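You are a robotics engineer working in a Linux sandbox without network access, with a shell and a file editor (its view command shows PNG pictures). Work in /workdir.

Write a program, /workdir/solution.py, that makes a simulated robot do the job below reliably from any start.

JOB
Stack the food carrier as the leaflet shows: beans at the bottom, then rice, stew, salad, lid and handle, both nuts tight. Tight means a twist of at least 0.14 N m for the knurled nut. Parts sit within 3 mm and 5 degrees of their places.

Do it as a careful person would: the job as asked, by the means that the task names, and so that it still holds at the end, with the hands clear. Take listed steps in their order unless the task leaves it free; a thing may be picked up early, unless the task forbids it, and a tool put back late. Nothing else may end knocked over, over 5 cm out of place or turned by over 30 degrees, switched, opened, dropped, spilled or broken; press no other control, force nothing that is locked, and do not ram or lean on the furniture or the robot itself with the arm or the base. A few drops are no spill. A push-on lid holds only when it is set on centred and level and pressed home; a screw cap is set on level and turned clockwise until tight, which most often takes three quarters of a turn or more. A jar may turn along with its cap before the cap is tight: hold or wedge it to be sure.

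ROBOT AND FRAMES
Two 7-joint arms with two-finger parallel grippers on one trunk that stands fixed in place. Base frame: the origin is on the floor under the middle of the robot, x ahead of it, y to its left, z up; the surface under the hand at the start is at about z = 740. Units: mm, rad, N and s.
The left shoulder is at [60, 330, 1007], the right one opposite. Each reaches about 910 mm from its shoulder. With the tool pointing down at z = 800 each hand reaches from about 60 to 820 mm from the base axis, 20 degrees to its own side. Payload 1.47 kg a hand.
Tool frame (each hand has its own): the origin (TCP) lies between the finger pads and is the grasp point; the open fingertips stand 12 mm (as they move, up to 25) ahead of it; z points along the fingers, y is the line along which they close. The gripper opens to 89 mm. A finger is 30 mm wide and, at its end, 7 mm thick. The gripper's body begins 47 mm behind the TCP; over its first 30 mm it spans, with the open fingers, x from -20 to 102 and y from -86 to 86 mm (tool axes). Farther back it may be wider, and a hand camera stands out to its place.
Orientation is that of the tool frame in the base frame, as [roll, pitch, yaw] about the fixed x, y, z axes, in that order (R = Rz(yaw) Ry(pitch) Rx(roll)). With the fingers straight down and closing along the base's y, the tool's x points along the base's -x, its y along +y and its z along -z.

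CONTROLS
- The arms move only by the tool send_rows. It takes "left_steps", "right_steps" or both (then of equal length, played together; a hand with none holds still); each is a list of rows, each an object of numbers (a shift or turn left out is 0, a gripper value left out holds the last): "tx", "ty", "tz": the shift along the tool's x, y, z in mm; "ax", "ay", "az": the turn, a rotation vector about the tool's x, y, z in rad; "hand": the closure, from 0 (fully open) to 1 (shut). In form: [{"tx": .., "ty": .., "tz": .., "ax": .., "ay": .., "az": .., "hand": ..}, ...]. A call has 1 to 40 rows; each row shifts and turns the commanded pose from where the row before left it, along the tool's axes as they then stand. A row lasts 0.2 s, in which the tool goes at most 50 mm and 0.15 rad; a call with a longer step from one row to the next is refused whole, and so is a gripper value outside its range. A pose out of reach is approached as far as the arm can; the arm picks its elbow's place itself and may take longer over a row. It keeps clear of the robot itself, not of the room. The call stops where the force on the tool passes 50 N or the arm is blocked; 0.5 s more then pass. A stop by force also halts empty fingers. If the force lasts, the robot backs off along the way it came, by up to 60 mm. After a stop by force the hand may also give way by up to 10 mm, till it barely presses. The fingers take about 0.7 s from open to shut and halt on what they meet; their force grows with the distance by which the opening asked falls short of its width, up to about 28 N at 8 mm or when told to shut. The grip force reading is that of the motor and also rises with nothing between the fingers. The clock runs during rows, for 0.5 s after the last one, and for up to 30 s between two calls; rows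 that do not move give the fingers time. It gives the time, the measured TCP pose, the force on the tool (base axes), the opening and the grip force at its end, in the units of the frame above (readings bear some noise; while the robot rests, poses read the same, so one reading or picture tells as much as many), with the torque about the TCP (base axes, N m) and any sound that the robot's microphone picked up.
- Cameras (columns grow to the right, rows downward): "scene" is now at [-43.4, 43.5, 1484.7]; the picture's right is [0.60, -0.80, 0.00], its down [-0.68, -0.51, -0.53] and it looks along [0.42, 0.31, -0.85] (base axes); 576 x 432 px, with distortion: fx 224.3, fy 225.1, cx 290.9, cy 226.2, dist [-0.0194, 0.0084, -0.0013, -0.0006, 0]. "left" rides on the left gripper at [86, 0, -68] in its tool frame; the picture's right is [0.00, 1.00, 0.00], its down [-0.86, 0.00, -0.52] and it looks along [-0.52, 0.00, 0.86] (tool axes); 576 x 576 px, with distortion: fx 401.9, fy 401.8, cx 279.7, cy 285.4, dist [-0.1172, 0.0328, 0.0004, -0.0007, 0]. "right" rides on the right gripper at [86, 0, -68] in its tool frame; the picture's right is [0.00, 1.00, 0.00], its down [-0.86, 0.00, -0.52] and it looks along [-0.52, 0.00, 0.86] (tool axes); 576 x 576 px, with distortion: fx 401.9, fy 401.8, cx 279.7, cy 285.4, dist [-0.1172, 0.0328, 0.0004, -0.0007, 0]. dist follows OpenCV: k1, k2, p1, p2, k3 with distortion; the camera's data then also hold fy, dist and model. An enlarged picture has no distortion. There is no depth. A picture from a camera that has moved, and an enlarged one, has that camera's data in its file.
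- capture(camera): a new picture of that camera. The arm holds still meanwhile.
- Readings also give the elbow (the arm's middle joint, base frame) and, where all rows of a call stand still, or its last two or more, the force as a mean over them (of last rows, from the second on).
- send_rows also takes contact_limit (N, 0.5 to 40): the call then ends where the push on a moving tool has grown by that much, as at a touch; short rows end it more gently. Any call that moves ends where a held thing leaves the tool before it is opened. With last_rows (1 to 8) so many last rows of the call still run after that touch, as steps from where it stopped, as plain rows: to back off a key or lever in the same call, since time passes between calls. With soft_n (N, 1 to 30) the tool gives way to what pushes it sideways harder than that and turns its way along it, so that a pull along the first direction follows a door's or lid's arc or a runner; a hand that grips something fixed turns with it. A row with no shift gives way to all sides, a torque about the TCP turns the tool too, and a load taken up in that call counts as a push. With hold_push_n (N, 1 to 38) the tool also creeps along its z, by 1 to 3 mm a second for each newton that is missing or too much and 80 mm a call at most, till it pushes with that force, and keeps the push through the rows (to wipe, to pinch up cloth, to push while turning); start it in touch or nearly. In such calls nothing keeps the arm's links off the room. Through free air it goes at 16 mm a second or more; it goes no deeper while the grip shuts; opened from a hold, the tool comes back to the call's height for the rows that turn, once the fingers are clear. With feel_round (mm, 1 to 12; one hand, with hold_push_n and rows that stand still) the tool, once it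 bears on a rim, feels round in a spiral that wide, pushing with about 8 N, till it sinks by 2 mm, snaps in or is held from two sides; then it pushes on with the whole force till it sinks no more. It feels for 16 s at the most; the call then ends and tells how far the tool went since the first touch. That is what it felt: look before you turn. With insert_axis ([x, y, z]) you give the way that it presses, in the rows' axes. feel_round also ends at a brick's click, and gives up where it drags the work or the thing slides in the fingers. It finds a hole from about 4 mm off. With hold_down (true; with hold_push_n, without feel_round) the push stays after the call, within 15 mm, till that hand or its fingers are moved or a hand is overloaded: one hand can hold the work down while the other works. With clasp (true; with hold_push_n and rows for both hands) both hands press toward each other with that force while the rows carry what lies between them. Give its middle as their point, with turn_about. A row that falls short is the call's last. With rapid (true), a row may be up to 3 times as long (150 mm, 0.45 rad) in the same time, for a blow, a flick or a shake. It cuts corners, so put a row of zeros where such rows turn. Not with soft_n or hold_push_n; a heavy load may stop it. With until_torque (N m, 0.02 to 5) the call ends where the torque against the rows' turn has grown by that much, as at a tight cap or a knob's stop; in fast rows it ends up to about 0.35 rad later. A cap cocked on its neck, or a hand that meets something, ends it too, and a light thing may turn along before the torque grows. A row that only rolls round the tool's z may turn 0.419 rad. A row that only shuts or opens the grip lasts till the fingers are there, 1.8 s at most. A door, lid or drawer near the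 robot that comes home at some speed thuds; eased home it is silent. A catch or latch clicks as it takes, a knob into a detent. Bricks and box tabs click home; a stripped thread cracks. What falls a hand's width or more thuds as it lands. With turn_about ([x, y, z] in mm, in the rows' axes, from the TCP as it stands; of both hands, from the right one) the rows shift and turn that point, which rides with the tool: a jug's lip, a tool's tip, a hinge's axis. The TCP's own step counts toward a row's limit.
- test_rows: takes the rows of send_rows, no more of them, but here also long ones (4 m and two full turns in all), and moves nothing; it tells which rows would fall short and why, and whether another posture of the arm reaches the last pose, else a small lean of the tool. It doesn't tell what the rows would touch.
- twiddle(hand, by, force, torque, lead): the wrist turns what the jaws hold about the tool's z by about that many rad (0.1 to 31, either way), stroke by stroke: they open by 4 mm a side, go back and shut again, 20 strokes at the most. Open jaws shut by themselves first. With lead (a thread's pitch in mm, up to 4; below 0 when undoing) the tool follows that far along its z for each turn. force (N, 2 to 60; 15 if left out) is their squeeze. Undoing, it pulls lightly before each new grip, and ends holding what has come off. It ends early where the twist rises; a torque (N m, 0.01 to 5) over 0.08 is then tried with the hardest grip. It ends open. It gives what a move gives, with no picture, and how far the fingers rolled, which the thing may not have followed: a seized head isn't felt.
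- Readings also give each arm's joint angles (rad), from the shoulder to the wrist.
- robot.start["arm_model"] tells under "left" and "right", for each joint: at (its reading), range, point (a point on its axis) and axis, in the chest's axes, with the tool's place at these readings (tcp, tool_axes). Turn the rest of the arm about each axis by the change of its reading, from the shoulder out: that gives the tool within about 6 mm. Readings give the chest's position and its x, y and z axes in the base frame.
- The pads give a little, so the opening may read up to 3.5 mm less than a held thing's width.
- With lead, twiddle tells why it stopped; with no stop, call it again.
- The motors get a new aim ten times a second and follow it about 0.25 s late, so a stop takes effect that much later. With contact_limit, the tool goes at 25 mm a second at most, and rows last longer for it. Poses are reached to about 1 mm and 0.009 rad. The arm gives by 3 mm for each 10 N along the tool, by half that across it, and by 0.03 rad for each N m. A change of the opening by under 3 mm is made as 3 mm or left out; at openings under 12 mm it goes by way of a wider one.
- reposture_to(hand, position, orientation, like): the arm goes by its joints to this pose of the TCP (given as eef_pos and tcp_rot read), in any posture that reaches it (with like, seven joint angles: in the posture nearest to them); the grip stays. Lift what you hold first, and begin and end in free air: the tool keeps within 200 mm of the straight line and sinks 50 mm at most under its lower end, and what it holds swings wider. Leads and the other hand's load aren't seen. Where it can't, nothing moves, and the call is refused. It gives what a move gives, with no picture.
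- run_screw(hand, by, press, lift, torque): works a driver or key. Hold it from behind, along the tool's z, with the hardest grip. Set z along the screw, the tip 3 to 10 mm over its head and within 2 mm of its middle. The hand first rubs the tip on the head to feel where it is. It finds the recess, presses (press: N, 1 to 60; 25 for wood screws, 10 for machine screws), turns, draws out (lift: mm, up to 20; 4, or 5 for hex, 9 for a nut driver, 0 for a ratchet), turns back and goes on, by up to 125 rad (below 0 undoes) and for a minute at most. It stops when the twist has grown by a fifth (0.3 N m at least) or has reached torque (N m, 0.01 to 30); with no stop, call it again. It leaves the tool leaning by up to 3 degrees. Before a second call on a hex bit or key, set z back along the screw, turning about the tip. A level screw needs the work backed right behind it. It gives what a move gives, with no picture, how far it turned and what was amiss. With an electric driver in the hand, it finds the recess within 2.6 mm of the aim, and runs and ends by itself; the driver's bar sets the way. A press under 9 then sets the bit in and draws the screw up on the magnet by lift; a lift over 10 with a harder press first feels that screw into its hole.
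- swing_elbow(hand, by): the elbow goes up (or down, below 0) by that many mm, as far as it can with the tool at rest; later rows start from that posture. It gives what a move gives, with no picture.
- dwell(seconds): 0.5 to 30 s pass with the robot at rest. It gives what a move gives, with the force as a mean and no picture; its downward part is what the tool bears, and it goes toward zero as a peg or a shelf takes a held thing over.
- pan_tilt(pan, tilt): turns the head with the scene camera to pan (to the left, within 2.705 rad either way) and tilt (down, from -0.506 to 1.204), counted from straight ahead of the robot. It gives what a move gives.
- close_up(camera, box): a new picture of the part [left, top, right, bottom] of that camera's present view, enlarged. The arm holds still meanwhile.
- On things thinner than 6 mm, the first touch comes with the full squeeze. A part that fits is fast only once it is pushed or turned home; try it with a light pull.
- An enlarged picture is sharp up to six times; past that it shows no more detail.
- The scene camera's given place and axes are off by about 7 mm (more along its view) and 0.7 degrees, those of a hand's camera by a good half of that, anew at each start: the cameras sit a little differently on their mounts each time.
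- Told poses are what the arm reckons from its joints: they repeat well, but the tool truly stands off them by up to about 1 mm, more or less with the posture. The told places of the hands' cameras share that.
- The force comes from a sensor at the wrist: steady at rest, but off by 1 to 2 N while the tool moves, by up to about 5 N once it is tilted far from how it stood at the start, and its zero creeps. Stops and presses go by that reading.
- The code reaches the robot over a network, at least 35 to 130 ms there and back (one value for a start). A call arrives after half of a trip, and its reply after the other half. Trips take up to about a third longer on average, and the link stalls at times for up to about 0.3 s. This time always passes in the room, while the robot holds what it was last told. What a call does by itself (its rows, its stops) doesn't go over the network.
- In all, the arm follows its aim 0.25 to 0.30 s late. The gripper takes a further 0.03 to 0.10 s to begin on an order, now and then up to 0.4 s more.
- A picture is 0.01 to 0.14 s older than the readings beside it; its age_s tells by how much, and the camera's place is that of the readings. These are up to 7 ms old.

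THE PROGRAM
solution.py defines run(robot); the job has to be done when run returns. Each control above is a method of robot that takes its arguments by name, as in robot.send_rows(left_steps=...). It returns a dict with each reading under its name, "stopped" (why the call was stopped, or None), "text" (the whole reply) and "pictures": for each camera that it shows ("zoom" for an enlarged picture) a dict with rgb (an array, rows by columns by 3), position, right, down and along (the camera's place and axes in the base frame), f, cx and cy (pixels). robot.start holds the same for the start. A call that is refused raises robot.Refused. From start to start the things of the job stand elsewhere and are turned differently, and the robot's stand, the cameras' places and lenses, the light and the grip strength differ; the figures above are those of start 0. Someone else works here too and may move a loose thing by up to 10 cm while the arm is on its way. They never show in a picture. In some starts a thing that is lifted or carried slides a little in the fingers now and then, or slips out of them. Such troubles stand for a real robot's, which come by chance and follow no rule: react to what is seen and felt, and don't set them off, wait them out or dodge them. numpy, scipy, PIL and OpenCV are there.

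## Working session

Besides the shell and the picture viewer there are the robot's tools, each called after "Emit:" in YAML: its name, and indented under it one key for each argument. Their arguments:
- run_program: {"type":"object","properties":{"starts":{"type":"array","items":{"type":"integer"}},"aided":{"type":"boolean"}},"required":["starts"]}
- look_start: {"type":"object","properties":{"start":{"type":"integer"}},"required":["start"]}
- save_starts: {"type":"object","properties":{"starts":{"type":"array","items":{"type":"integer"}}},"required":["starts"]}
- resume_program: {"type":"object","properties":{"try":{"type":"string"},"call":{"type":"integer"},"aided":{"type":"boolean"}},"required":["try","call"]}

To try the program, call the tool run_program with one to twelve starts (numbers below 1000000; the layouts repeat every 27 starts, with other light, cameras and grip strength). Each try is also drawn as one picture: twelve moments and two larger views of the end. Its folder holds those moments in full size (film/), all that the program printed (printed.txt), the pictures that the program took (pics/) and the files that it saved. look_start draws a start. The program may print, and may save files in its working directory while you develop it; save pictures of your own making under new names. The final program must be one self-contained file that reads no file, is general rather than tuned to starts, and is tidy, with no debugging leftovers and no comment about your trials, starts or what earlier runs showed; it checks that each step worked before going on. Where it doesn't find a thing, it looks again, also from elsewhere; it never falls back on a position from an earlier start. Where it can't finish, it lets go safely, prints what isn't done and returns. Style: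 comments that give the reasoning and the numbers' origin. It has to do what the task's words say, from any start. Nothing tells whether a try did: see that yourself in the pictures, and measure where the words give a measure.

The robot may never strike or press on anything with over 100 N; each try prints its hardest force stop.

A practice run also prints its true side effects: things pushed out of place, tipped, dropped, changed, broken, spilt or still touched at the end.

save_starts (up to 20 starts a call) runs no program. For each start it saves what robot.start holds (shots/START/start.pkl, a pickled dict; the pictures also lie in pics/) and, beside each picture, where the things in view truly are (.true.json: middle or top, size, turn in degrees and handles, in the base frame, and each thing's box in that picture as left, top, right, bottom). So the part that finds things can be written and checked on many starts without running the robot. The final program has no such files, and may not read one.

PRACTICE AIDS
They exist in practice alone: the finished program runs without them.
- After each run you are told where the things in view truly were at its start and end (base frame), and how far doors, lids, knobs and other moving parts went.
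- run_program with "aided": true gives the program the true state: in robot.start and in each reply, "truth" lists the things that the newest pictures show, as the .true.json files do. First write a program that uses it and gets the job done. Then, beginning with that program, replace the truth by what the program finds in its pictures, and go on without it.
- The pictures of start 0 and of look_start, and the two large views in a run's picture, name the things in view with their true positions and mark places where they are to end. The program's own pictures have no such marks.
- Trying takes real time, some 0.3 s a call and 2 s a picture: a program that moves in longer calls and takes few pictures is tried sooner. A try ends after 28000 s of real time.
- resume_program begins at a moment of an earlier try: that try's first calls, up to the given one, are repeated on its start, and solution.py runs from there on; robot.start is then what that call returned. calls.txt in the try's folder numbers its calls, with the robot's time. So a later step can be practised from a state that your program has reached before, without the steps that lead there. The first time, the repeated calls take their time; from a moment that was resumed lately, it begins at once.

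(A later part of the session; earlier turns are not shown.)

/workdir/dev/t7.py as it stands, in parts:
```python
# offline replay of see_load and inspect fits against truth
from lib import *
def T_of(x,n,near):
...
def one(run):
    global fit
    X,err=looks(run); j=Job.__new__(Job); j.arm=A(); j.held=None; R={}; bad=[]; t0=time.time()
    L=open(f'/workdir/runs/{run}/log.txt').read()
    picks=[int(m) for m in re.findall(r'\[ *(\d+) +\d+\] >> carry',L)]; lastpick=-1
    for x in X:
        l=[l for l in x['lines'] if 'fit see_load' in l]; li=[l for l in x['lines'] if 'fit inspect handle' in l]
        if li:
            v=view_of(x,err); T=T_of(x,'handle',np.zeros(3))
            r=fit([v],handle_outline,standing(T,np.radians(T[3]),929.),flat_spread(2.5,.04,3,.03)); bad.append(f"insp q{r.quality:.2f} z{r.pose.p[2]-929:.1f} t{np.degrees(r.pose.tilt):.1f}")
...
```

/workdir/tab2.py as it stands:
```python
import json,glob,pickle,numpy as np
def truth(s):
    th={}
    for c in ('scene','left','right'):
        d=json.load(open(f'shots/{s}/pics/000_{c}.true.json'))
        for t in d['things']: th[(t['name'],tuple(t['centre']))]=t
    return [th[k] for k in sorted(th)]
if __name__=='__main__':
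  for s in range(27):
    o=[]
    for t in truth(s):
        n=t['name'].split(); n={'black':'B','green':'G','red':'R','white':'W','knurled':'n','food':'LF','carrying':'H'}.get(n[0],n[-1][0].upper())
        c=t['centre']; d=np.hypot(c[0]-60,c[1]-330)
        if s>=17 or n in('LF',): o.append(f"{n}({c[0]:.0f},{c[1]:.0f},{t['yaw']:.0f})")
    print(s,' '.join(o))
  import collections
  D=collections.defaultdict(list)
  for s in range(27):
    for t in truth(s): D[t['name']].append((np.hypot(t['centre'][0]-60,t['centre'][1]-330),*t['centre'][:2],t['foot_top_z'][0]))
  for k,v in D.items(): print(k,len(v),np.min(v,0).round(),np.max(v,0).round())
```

```bash
cd /workdir/dev && sed -i 's/^from lib import \*/from lib import *\nimport lib/; s/^    global fit$//; s/^        fit=spy/        lib.fit=spy/; s/^        fit=f0/        lib.fit=f0/' t7.py; time python t7.py '01[45]_start*' | sed 's/0\././g'; python t4.py > /tmp/t4.txt; grep -c . /tmp/t4.txt; grep -vE '^[0-9]+: be' /tmp/t4.txt; grep -c FAIL /tmp/t4.txt; head -3 /tmp/t4.txt; grep -oE 'slack-?[0-9]+ roll[0-9.]+' /tmp/t4.txt | tr '\n' ' '
```

```text
4_start0 pan[q.73 z-.5..1.4 t.9] lid[q.81 z.1..1.2 t.3] handle[q.84 z-.2...9 t.5] nut[q.84 z.3..1.5 t.8]
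     insp q.88 z-.4 t.0
4_start1 pan[q.82 z-.1..1.3 t.4] lid[q.87 z.2..1.0 t.3] handle[q.75 z-.9..1.2 t1.1] nut[q.87 z.5..1.9 t.9]
     32:beans .52>.87/2 dz-.1; 183:handle .56>.80/37 dz1.2; insp q.85 z2.4 t.5; insp q.90 z2.5 t.1; 267:handle .43>.92/2 dz.0; insp q.91 z-.7 t.2
4_start13 pan[q.76 z-.9...8 t.6] lid[q.90 z-.5...6 t.4] handle[q.75 z-1.4...2 t.6] nut[q.80 z.1..1.4 t1.9]
     insp q.86 z1.6 t.5
4_start29 pan[q.76 z-.5..1.7 t.7] lid[q.85 z.7..1.7 t.3] handle[q.74 z-.2..1.1 t.7] nut[q.79 z.7..2.4 t1.9]
     32:beans .53>.83/2 dz.7; 218:handle .71>.81/2 dz1.1; insp q.78 z-.5 t.2
4_start41 pan[q.79 z-.6...6 t.6] lid[q.89 z.2...8 t.7] handle[q.86 z-.1..1.0 t.6] nut[q.73 z-.3..1.4 t.9]
     insp q.90 z-1.0 t.2
4_start51 pan[q.57 z-1.3..25.2 t8.9]
     41:beans .52>.80/2 dz-1.3; 43:beans FAIL .57; 43:beans .23>.57/37 dz25.2; 58:beans .43>.84/3 dz-.4; 71:beans .43>.87/3 dz-.6; 84:beans .52>.90/3 dz-.6; 97:beans .42>.89/3 dz-.3; 110:beans .42>.88/3 dz-.9; 123:beans .45>.89/3 dz-1.3
5_start29 pan[q.76 z-.2..2.1 t.8] lid[q.81 z.5..1.9 t.3] handle[q.76 z...1.0 t.4] nut[q.77 z.2..2.0 t1.8]
     30:beans .39>.83/2 dz.6; 135:stew .54>.90/2 dz.2; 167:salad .54>.85/2 dz.7; 340:handle .39>.83/3 dz.6; insp q.78 z-.4 t.3
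5_start30 pan[q.77 z-.5..1.1 t.7] lid[q.78 z.5..1.8 t.7] handle[q.77 z-.2...8 t.5] nut[q.89 z.8..2.2 t1.7]
     insp q.89 z-.7 t.2
5_start31 pan[q.75 z-.5..1.3 t.7] lid[q.91 z.2..1.5 t.4] handle[q.88 z-...1.0 t.4] nut[q.74 z.7..2.0 t.9]
     55:rice .49>.89/2 dz.4; 106:stew .61>.88/2 dz.8; 152:salad .25>.85/2 dz1.0; insp q.90 z-.8 t.1; 254:nut .69>.81/3 dz2.0; 392:nut .70>.96/2 dz1.6
5_start32 pan[q.78 z-.5..1.3 t.7] lid[q.80 z-.1..1.0 t.3] handle[q.72 z-7.2..1.2 t1.5]
     insp q.80 z-.8 t.3; 299:handle .68>.89/2 dz-.2; insp q.80 z-.9 t.3; 334:handle .68>.85/2 dz-.2; insp q.83 z-.7 t.7; 399:handle .67>.84/2 dz.6; insp q.73 z-.8 t.5; 435:handle .71>.83/11 dz.3; 481:handle .69>.90/2 dz-.3
5_start33 pan[q.81 z-.5..1.4 t.8] lid[q.86 z.1..1.5 t.8] handle[q.82 z-.7...8 t.5] nut[q.87 z.6..1.8 t1.0]
     84:stew .26>.91/2 dz-.5; 116:salad .54>.89/2 dz.7; 209:handle .37>.82/2 dz.8; insp q.84 z-.1 t2.4
5_start34 pan[q.78 z-.2...9 t.9] lid[q.86 z-....8 t.3] handle[q.83 z.1...5 t.6] nut[q.80 z1...1.9 t1.0]
     insp q.90 z-.8 t.3
5_start38 pan[q.75 z-1.1..1.2 t1.0] lid[q.90 z.2..1.2 t.3] handle[q.80 z-.6...9 t.7] nut[q.78 z.1..1.7 t1.9]
     59:rice .69>.81/2 dz-1.1; 109:stew .63>.84/2 dz.1; 140:salad .50>.85/2 dz.4; insp q.91 z-1.0 t.3; 261:handle .66>.88/2 dz-.0; insp q.88 z-.7 t.3; insp q.91 z-.9 t.3
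5_start46 pan[q.74 z.1..1.4 t.8] lid[q.84 z.1..1.0 t.4] handle[q.83 z.1...1 t.3]
     
5_start50 pan[q.73 z-.6..1.0 t.8] lid[q.81 z-.7..1.0 t.3] handle[q.81 z-.2...6 t.3] nut[q.87 z.4..1.9 t.9]
     24:beans .72>.85/2 dz.2; insp q.89 z-1.0 t.3
5_start51 pan[q.84 z-.9..1.6 t.4] lid[q.84 z-.3..1.1 t.2] handle[q.86 z-.5...2 t.6] nut[q.77 z-.3..1.8 t1.0]
     insp q.90 z-1.0 t.3
27
0
0: be(190,g27,w29) ri(190,g27,w0) st(190,g29,w30) sa(160,g31,w31) li(190,g37,w39) ha(160,g35,w0) nu(160,g27,w27) nu(160,g28,w28) moved0 slack1 roll1.7 t289 cpu2
1: be(220,g27,w27) ri(220,g27,w0) st(190,g31,w33) sa(220,g27,w17) li(190,g40,w40) ha(160,g40,w39) nu(190,g40,w10) nu(190,g40,w29) moved0 slack1 roll1.6 t288 cpu3
2: be(280,g32,w24) ri(160,g26,w24) st(160,g40,w40) sa(160,g38,w13) li(160,g35,w35) ha(160,g37,w24) nu(160,g26,w28) nu(160,g35,w35) moved0 slack1 roll1.5 t297 cpu2
slack1 roll1.7 slack1 roll1.6 slack1 roll1.5 slack1 roll2.1 slack2 roll1.7 slack0 roll1.9 slack1 roll1.5 slack1 roll2.4 slack0 roll1.6 slack0 roll1.5 slack0 roll1.6 slack0 roll1.7 slack0 roll1.4 slack0 roll1.5 slack0 roll1.6 slack0 roll1.6 slack1 roll1.6 slack20 roll1.9 slack0 roll1.6 slack0 roll1.5 slack0 roll1.6 slack1 roll1.6 slack1 roll1.6 slack0 roll1.6 slack0 roll1.6 slack0 roll1.5 slack3 roll1.9 
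real	0m43.161s
user	1m24.592s
sys	0m0.622s
```

```bash
cd /workdir && cat build.sh && wc -l src/* && cat src/p1*
```

```text
#!/bin/sh
# build.sh [extra files]: solution.py = src + extras
cd /workdir; cat src/p1.py src/p2.py src/p3.py src/p4.py "$@" > solution.py; cd /tmp && python3 -c "import sys; sys.path.insert(0,'/workdir'); sys.dont_write_bytecode=True; import solution"; wc -l /workdir/solution.py
  378 src/p1.py
  515 src/p2.py
  187 src/p3.py
  711 src/p4.py
 1791 total
"""Stack the food carrier: four pans, lid, handle and two knurled nuts.

The left hand does the work and its camera does all the measuring: the parts'
outlines are matched to the edges in its pictures.  Units are mm, rad and N.
"""
import cv2
import numpy as np
from scipy.spatial.transform import Rotation

# ---------------------------------------------------------------- the parts
# Sizes of the parts, measured in enlarged pictures.  A part's origin is the
# middle of its underside; its x runs through the two holes or rods.
TABLE = 740.0                     # height of the top, from the task
RIM_IN, RIM_OUT = 55.35, 58.0     # radii of the rim, of pans and dish alike
PAN_HEIGHT, EAR_TOP = 46.0, 39.2
FOOD_TOP = 28.0                   # the food lies 18 mm under the rim
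DISH_FLOOR, DISH_RIM = 5.0, 11.0
PAN_PITCH = 40.0                  # a pan's foot sinks 6 mm into the one below
ROD_X, ROD_RADIUS, ROD_TOP = 72.0, 3.0, 206.0
HOLE_RADIUS = 4.5                 # so a hole has 1.5 mm of play on a rod
LID_RADIUS, LID_EDGE, LID_FACE = 58.9, 8.0, 10.5
KNOB_RADIUS, KNOB_TOP = 21.0, 23.0
STRAP_END, STRAP_TOP = 86.0, 5.0
BAR_Z, BAR_RADIUS, BAR_END = 40.3, 7.9, 36.0
NUT_RADIUS, NUT_TOP, NUT_SHOULDER = 12.3, 16.0, 4.0
# The leaflet is an A3 sheet that leans back from its foot, on a prop.
LEAFLET_SIDE, LEAFLET_RIDGE, LEAFLET_PROP = 210.0, np.array([134.0, 0, 265.0]), 193.0
PANS = ("beans", "rice", "stew", "salad")                       # bottom first
# How far over a part's underside its holes begin.
HOLE_Z = {**{name: EAR_TOP - 3 for name in PANS}, "handle": 0.0, "nut": 0.0}

# ---------------------------------------------------------------- geometry
UP = np.array([0.0, 0.0, 1.0])
DOWN = np.diag([1.0, -1.0, -1.0])     # fingers down, camera toward the base's x


def turn(vector):
    return Rotation.from_rotvec(vector).as_matrix()


def turn_vector(matrix):
    return Rotation.from_matrix(matrix).as_rotvec()


def turn_z(angle):
    c, s = np.cos(angle), np.sin(angle)
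    return np.array([[c, -s, 0.0], [s, c, 0.0], [0.0, 0.0, 1.0]])


def heading(angle):
    return np.array([np.cos(angle), np.sin(angle), 0.0])


def bearing(vector):
    return float(np.arctan2(vector[1], vector[0]))


def wrap(angle, period=2 * np.pi):
    return (angle + period / 2) % period - period / 2


def length(vector):
    return np.linalg.norm(vector, axis=-1)


def apart(a, b):
    """Distance of two points as seen from above."""
    return length(np.asarray(a)[..., :2] - np.asarray(b)[..., :2])


class Pose:
    """A place p and axes R (as columns)."""

    def __init__(self, p, R):
        self.p, self.R = np.array(p, float), np.array(R, float)

    def __matmul__(self, other):
        return Pose(self.place(other.p), self.R @ other.R)

    def inverse(self):
        return Pose(-self.R.T @ self.p, self.R.T)

    def place(self, points):
        return np.asarray(points, float) @ self.R.T + self.p

    def local(self, points):
        return (np.asarray(points, float) - self.p) @ self.R

    def shifted(self, by):
        return Pose(self.p + by, self.R)

    def raised(self, by):
        return self.shifted(by * UP)

    def backed(self, by):
        """Drawn back along its own z."""
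        return self.shifted(-by * self.R[:, 2])

    def at_height(self, z):
        return self.raised(z - self.p[2])

    def nudged(self, step):
        """Shifted by step[:3] and turned in place by step[3:], in base axes."""
        return Pose(self.p + step[:3], turn(step[3:]) @ self.R)

    def step_to(self, other):
        return np.append(other.p - self.p, turn_vector(other.R @ self.R.T))

    @property
    def yaw(self):
        return bearing(self.R[:, 0])

    @property
    def tilt(self):
        """Angle between the z axis and the plumb line, up or down."""
        return float(np.arccos(min(1.0, abs(self.R[2, 2]))))


def standing(xy, yaw=0.0, z=TABLE):
    return Pose([xy[0], xy[1], z], turn_z(yaw))


# A handle that has fallen over rests on an edge of its strap and on its bar,
# which here lies over the origin.
ON_ITS_SIDE = Pose([0, 39.9, 13.6], turn([np.radians(98), 0, 0]))


def has_fallen(pose):
    return pose.tilt > 1.0


# ---------------------------------------------------------------- outlines
# An outline is a list of points on a part's edges with their tangents, as an
# array of n x 2 x 3.  It depends on the eye's place (in the part's frame),
# since round things show another silhouette from each side.
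def arc(centre, radius, count, start=0.0, end=2 * np.pi):
    a = start + (end - start) * (np.arange(count) + 0.5) / count
    c, s, zero = np.cos(a), np.sin(a), 0 * a
    return np.stack([centre + radius * np.stack([c, s, zero], 1),
                     np.stack([-s, c, zero], 1)], 1)


def half_ring(centre, radius, count, eye, far):
    middle = bearing(eye - centre) + (np.pi if far else 0.0)
    return arc(np.array(centre, float), radius, count, middle - 1.4, middle + 1.4)


def line(a, b, count):
    a, b = np.array(a, float), np.array(b, float)
    points = a + (b - a) * (np.arange(count)[:, None] + 0.5) / count
    return np.stack([points, np.tile((b - a) / length(b - a), (count, 1))], 1)


def flanks(a, b, radius, count, eye):
    """The two silhouette lines of a cylinder from a to b."""
    a, b = np.array(a, float), np.array(b, float)
    axis = (b - a) / length(b - a)
    out = eye - a - axis * ((eye - a) @ axis)
    distance = max(length(out), 1.01 * radius)
    out, k = out / distance, radius / distance
    offsets = [radius * (k * out + side * np.sqrt(1 - k * k) * np.cross(axis, out))
               for side in (1, -1)]
    return np.vstack([line(a + o, b + o, count) for o in offsets])


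def drum(radius, bottom, top, count, eye):
    """The silhouette of an upright cylinder: its foot wherever its side shows, else its top."""
    ring = arc([0, 0, top], radius, count)
    ring[ring[:, 0, :2] @ eye[:2] > radius ** 2, 0, 2] = bottom
    if apart(eye, [0, 0]) < 0.3 * (eye[2] - top):
        return ring
    return np.vstack([ring, flanks([0, 0, bottom], [0, 0, top], radius, 4, eye)])


def chamfered_end(radius, chamfer, count, eye):
    """The end, at the origin, of a cylinder below it: its flat face and its silhouette."""
    face, shoulder = arc([0, 0, 0], radius - chamfer, count), arc([0, 0, -chamfer], radius, count)
    outward = np.cross(face[:, 1], UP)

    def seen(ring, normals):
        return ((eye - ring[:, 0]) * normals).sum(1) > 0

    return np.vstack([face[seen(face, UP) | seen(face, outward + UP)],
                      shoulder[seen(shoulder, outward + UP) != seen(shoulder, outward)]])


def tabs(root, tip, half_width, corner, z, count):
    """Two flat tabs with rounded corners, one toward each end of the x axis."""
    one = np.vstack([piece for side in (1, -1) for piece in (
        line([root, side * half_width, z], [tip - corner, side * half_width, z], count),
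        arc([tip - corner, side * (half_width - corner), z], corner, 8, 0, side * np.pi / 2))])
    return np.vstack([one, one * [-1, -1, 1]])


def holes(z, radius):
    return np.vstack([arc([side * ROD_X, 0, z], radius, 16) for side in (1, -1)])


def rim(z, eye):
    # Outside, the rim is chamfered by 1 mm; a flat line of sight passes over that.
    outer, top = arc([0, 0, z - 1], RIM_OUT, 64), arc([0, 0, z], RIM_OUT - 1.05, 64)
    flat = RIM_OUT - outer[:, 0, :2] @ eye[:2] / RIM_OUT > eye[2] - z
    outer[flat] = top[flat]
    return np.vstack([arc([0, 0, z], RIM_IN, 80), outer])


def past_rim(edges, eye, z):
    """Those edges outside a vessel that its rim, at height z, doesn't hide."""
    points = edges[:, 0]
    share = (z - points[:, 2:]) / (eye[2] - points[:, 2:])
    return edges[length((points + share * (eye - points))[:, :2]) > RIM_OUT + 1]


PAN_EARS = np.vstack([tabs(60, 85, 13.1, 11.3, EAR_TOP, 6), holes(EAR_TOP, HOLE_RADIUS + 0.2)])
FRAME_EARS = tabs(61, 85, 14.1, 12.5, 3.8, 5)
STRAP = tabs(0, STRAP_END, 13.1, 12.6, 0, 18)


def pan_outline(eye):
    return np.vstack([rim(PAN_HEIGHT, eye), past_rim(PAN_EARS, eye, PAN_HEIGHT)])


def dish_outline(eye):
    return np.vstack([rim(DISH_RIM, eye), past_rim(FRAME_EARS, eye, DISH_RIM)])


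def frame_outline(eye):
    return np.vstack([dish_outline(eye)] + [flanks([x, 0, 15], [x, 0, ROD_TOP], ROD_RADIUS, 38, eye)
                                            for x in (ROD_X, -ROD_X)])


def tip_outline(eye):
    """The last 10 mm of a rod, as an enlarged picture shows them."""
    radius = ROD_RADIUS - 0.05
    return np.vstack([chamfered_end(radius, 1.0, 32, eye), flanks([0, 0, -10], [0, 0, -1], radius, 8, eye)])


def lid_outline(eye):
    return np.vstack([arc([0, 0, LID_EDGE], LID_RADIUS, 80),
                      drum(KNOB_RADIUS - 0.1, LID_FACE, KNOB_TOP - 0.4, 44, eye)])


def past_bar(edges, eye):
    """Those edges under a handle's bar that it doesn't hide."""
    points = edges[:, 0]
    sight = eye - points
    across = np.maximum((sight[:, 1:] ** 2).sum(1), 1e-6)
    share = (([0, BAR_Z] - points[:, 1:]) * sight[:, 1:]).sum(1) / across
    nearest = points + share[:, None] * sight
    return edges[(share < 0) | (length(nearest[:, 1:] - [0, BAR_Z]) > BAR_RADIUS + 1)
                 | (abs(nearest[:, 0]) > BAR_END + 8)]


def handle_outline(eye):
    """From any side, as the handle may have fallen over."""
    outward = np.cross(STRAP[:, 1], UP)
    outward *= np.sign((outward * STRAP[:, 0]).sum(1))[:, None]
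    sight = eye - STRAP[:, 0]
    # A side of the strap shows both its edges once it is seen at 6 degrees or more.
    side_seen = (sight * outward).sum(1) > 0.1 * length(sight)
    near, far = (STRAP_TOP, 0.0) if eye[2] > STRAP_TOP / 2 else (0.0, STRAP_TOP)
    strap = np.vstack([STRAP + [near * UP, 0 * UP], STRAP[side_seen] + [far * UP, 0 * UP],
                       holes(near, HOLE_RADIUS - 0.2)])
    ends = [posed_outline(lambda e: chamfered_end(BAR_RADIUS, 2.0, 24, e),
                          Pose([side * BAR_END, 0, BAR_Z], turn([0, side * np.pi / 2, 0])), eye)
            for side in (1, -1)]
    return np.vstack([past_bar(strap, eye), *ends,
                      flanks([2 - BAR_END, 0, BAR_Z], [BAR_END - 2, 0, BAR_Z], BAR_RADIUS, 16, eye)])


def nut_outline(eye):
    return np.vstack([drum(NUT_RADIUS, NUT_SHOULDER, NUT_TOP - 0.7, 44, eye),
                      half_ring([0, 0, NUT_TOP - 0.4], 3.2, 8, eye, far=True),
                      half_ring([0, 0, NUT_TOP], 3.45, 8, eye, far=False)])


def posed_outline(outline, pose, eye):
    """A part's outline in the frame in which the part has this pose."""
    edges = outline(pose.local(eye))
    return np.stack([pose.place(edges[:, 0]), edges[:, 1] @ pose.R.T], 1)


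OUTLINES = {"frame": frame_outline, "lid": lid_outline, "handle": handle_outline,
            "nut": nut_outline, **{name: pan_outline for name in PANS}}


def kind(name):
    """'nut 1' and 'nut 2' are both of the kind 'nut'."""
    return name.split()[0]


# ---------------------------------------------------------------- solids
FULL_OPENING = 88.8
CAMERA = np.array([86.0, 0.0, -68.0])     # on the tool, from the task


def finger_reach(opening):
    """How far the fingertips stand ahead of the TCP: they swing on an arc."""
    return float(np.interp(opening, [0, 27, 44, 62, 75, FULL_OPENING],
                           [24.7, 25.1, 24, 20.8, 17.3, 12.3]))


class Block:
    """A box between two values each of x, y and z, its upright edges rounded."""

    def __init__(self, x, y, z, rounding=0.0):
        spans = np.array([x, y, z], float)
        self.middle, self.half = spans.mean(1), abs(spans[:, 1] - spans[:, 0]) / 2
        self.core, self.rounding = self.half[:2] - rounding, rounding

    def gap(self, points):
        """The least distance from any of the points; 0 if one is inside."""
        out = abs(points - self.middle)
        beside = length(np.maximum(out[:, :2] - self.core, 0)) - self.rounding
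        return np.hypot(np.maximum(beside, 0), np.maximum(out[:, 2] - self.half[2], 0)).min()

    def skin(self, step=14.0):
        """Points on the top and on the sides, `step` apart at the most."""
        axes = [np.linspace(-h, h, int(np.ceil(2 * h / step)) + 1) for h in self.half]
        grid = np.stack(np.meshgrid(*axes), -1).reshape(-1, 3)
        grid = grid[(abs(grid[:, :2]) == self.half[:2]).any(1) | (grid[:, 2] == self.half[2])]
        core = np.clip(grid[:, :2], -self.core, self.core)
        out = grid[:, :2] - core
        grid[:, :2] = core + out * np.minimum(1, self.rounding / (length(out) + 1e-9))[:, None]
        return grid + self.middle


def cylinder(radius, z, x=0.0):
    return Block((x - radius, x + radius), (-radius, radius), z, radius)


def strip(z):
    """The strap, or a pair of ears."""
    return Block((-STRAP_END, STRAP_END), (-13.3, 13.3), z, 11)


def finger_shapes(opening, margin):
    """The fingers as their camera shows them: tip, shank, joint and two links.

    Each is the hull of two cuts across the tool's z, and each cut is given by
    its half width in x, its span in y and its z.
    """
    tip, y = finger_reach(opening), opening / 2
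    shapes = [[(14.5, y, y + 6.5, tip), (14.5, y, y + 6.5, tip - 18)],
              [(14, y, y + 11.5, tip - 18), (14, y, y + 11.5, tip - 44)],
              [(12, y + 4, y + 16, tip - 41), (12, y + 2, y + 18, tip - 50)],
              [(8, y + 2, y + 17, tip - 45), (6, y + 2, y + 35, tip - 61)],
              [(6, y + 2, y + 35, tip - 61), (6, 8, 75, -80)]]
    return [np.array([[end * (half + margin), side * span, z + margin]
                      for half, inner, outer, z in cuts for end in (1, -1)
                      for span in (inner - margin, outer + margin)])
            for cuts in shapes for side in (1, -1)]


def hand_blocks(opening):
    """Fingers, body, camera and wrist, in the tool frame: all that might knock."""
    tip, y = finger_reach(opening), opening / 2
    fingers = [Block((-16, 16), (side * y, side * (y + thick)), (tip - end, tip - start))
               for side in (1, -1)
               for thick, start, end in ((7, 0, 17), (12, 17, 42), (24, 41, 55), (45, 50, 72))]
    return fingers + [Block((-40, 40), (-62, 62), (-150, -55), 20),
                      Block((20, 103), (-17, 17), (-110, -50)), cylinder(55, (-300, -150))]


BLOCKS = {"frame": [cylinder(RIM_OUT, (0, DISH_RIM)), strip((0, 4))]
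          + [cylinder(ROD_RADIUS, (0, ROD_TOP), side * ROD_X) for side in (1, -1)],
          "lid": [cylinder(LID_RADIUS, (0, LID_FACE)), cylinder(KNOB_RADIUS, (LID_FACE, KNOB_TOP))],
          "handle": [strip((0, STRAP_TOP)), Block((-BAR_END, BAR_END), (-BAR_RADIUS, BAR_RADIUS),
                                                  (STRAP_TOP, BAR_Z + BAR_RADIUS))],
          "nut": [cylinder(NUT_RADIUS, (0, NUT_TOP))],
          **{name: [cylinder(RIM_OUT, (0, PAN_HEIGHT)), strip((EAR_TOP - 3, EAR_TOP))]
             for name in PANS}}
SKINS = {name: np.vstack([block.skin() for block in blocks]) for name, blocks in BLOCKS.items()}
SKINS["leaflet"] = np.array([foot + share * (LEAFLET_RIDGE - foot) + [0, y, 0]
                             for foot in np.array([[0, 0, 0], [LEAFLET_PROP, 0, 0]])
                             for share in np.linspace(0, 1, 16)
                             for y in np.linspace(-LEAFLET_SIDE, LEAFLET_SIDE, 22)])
```

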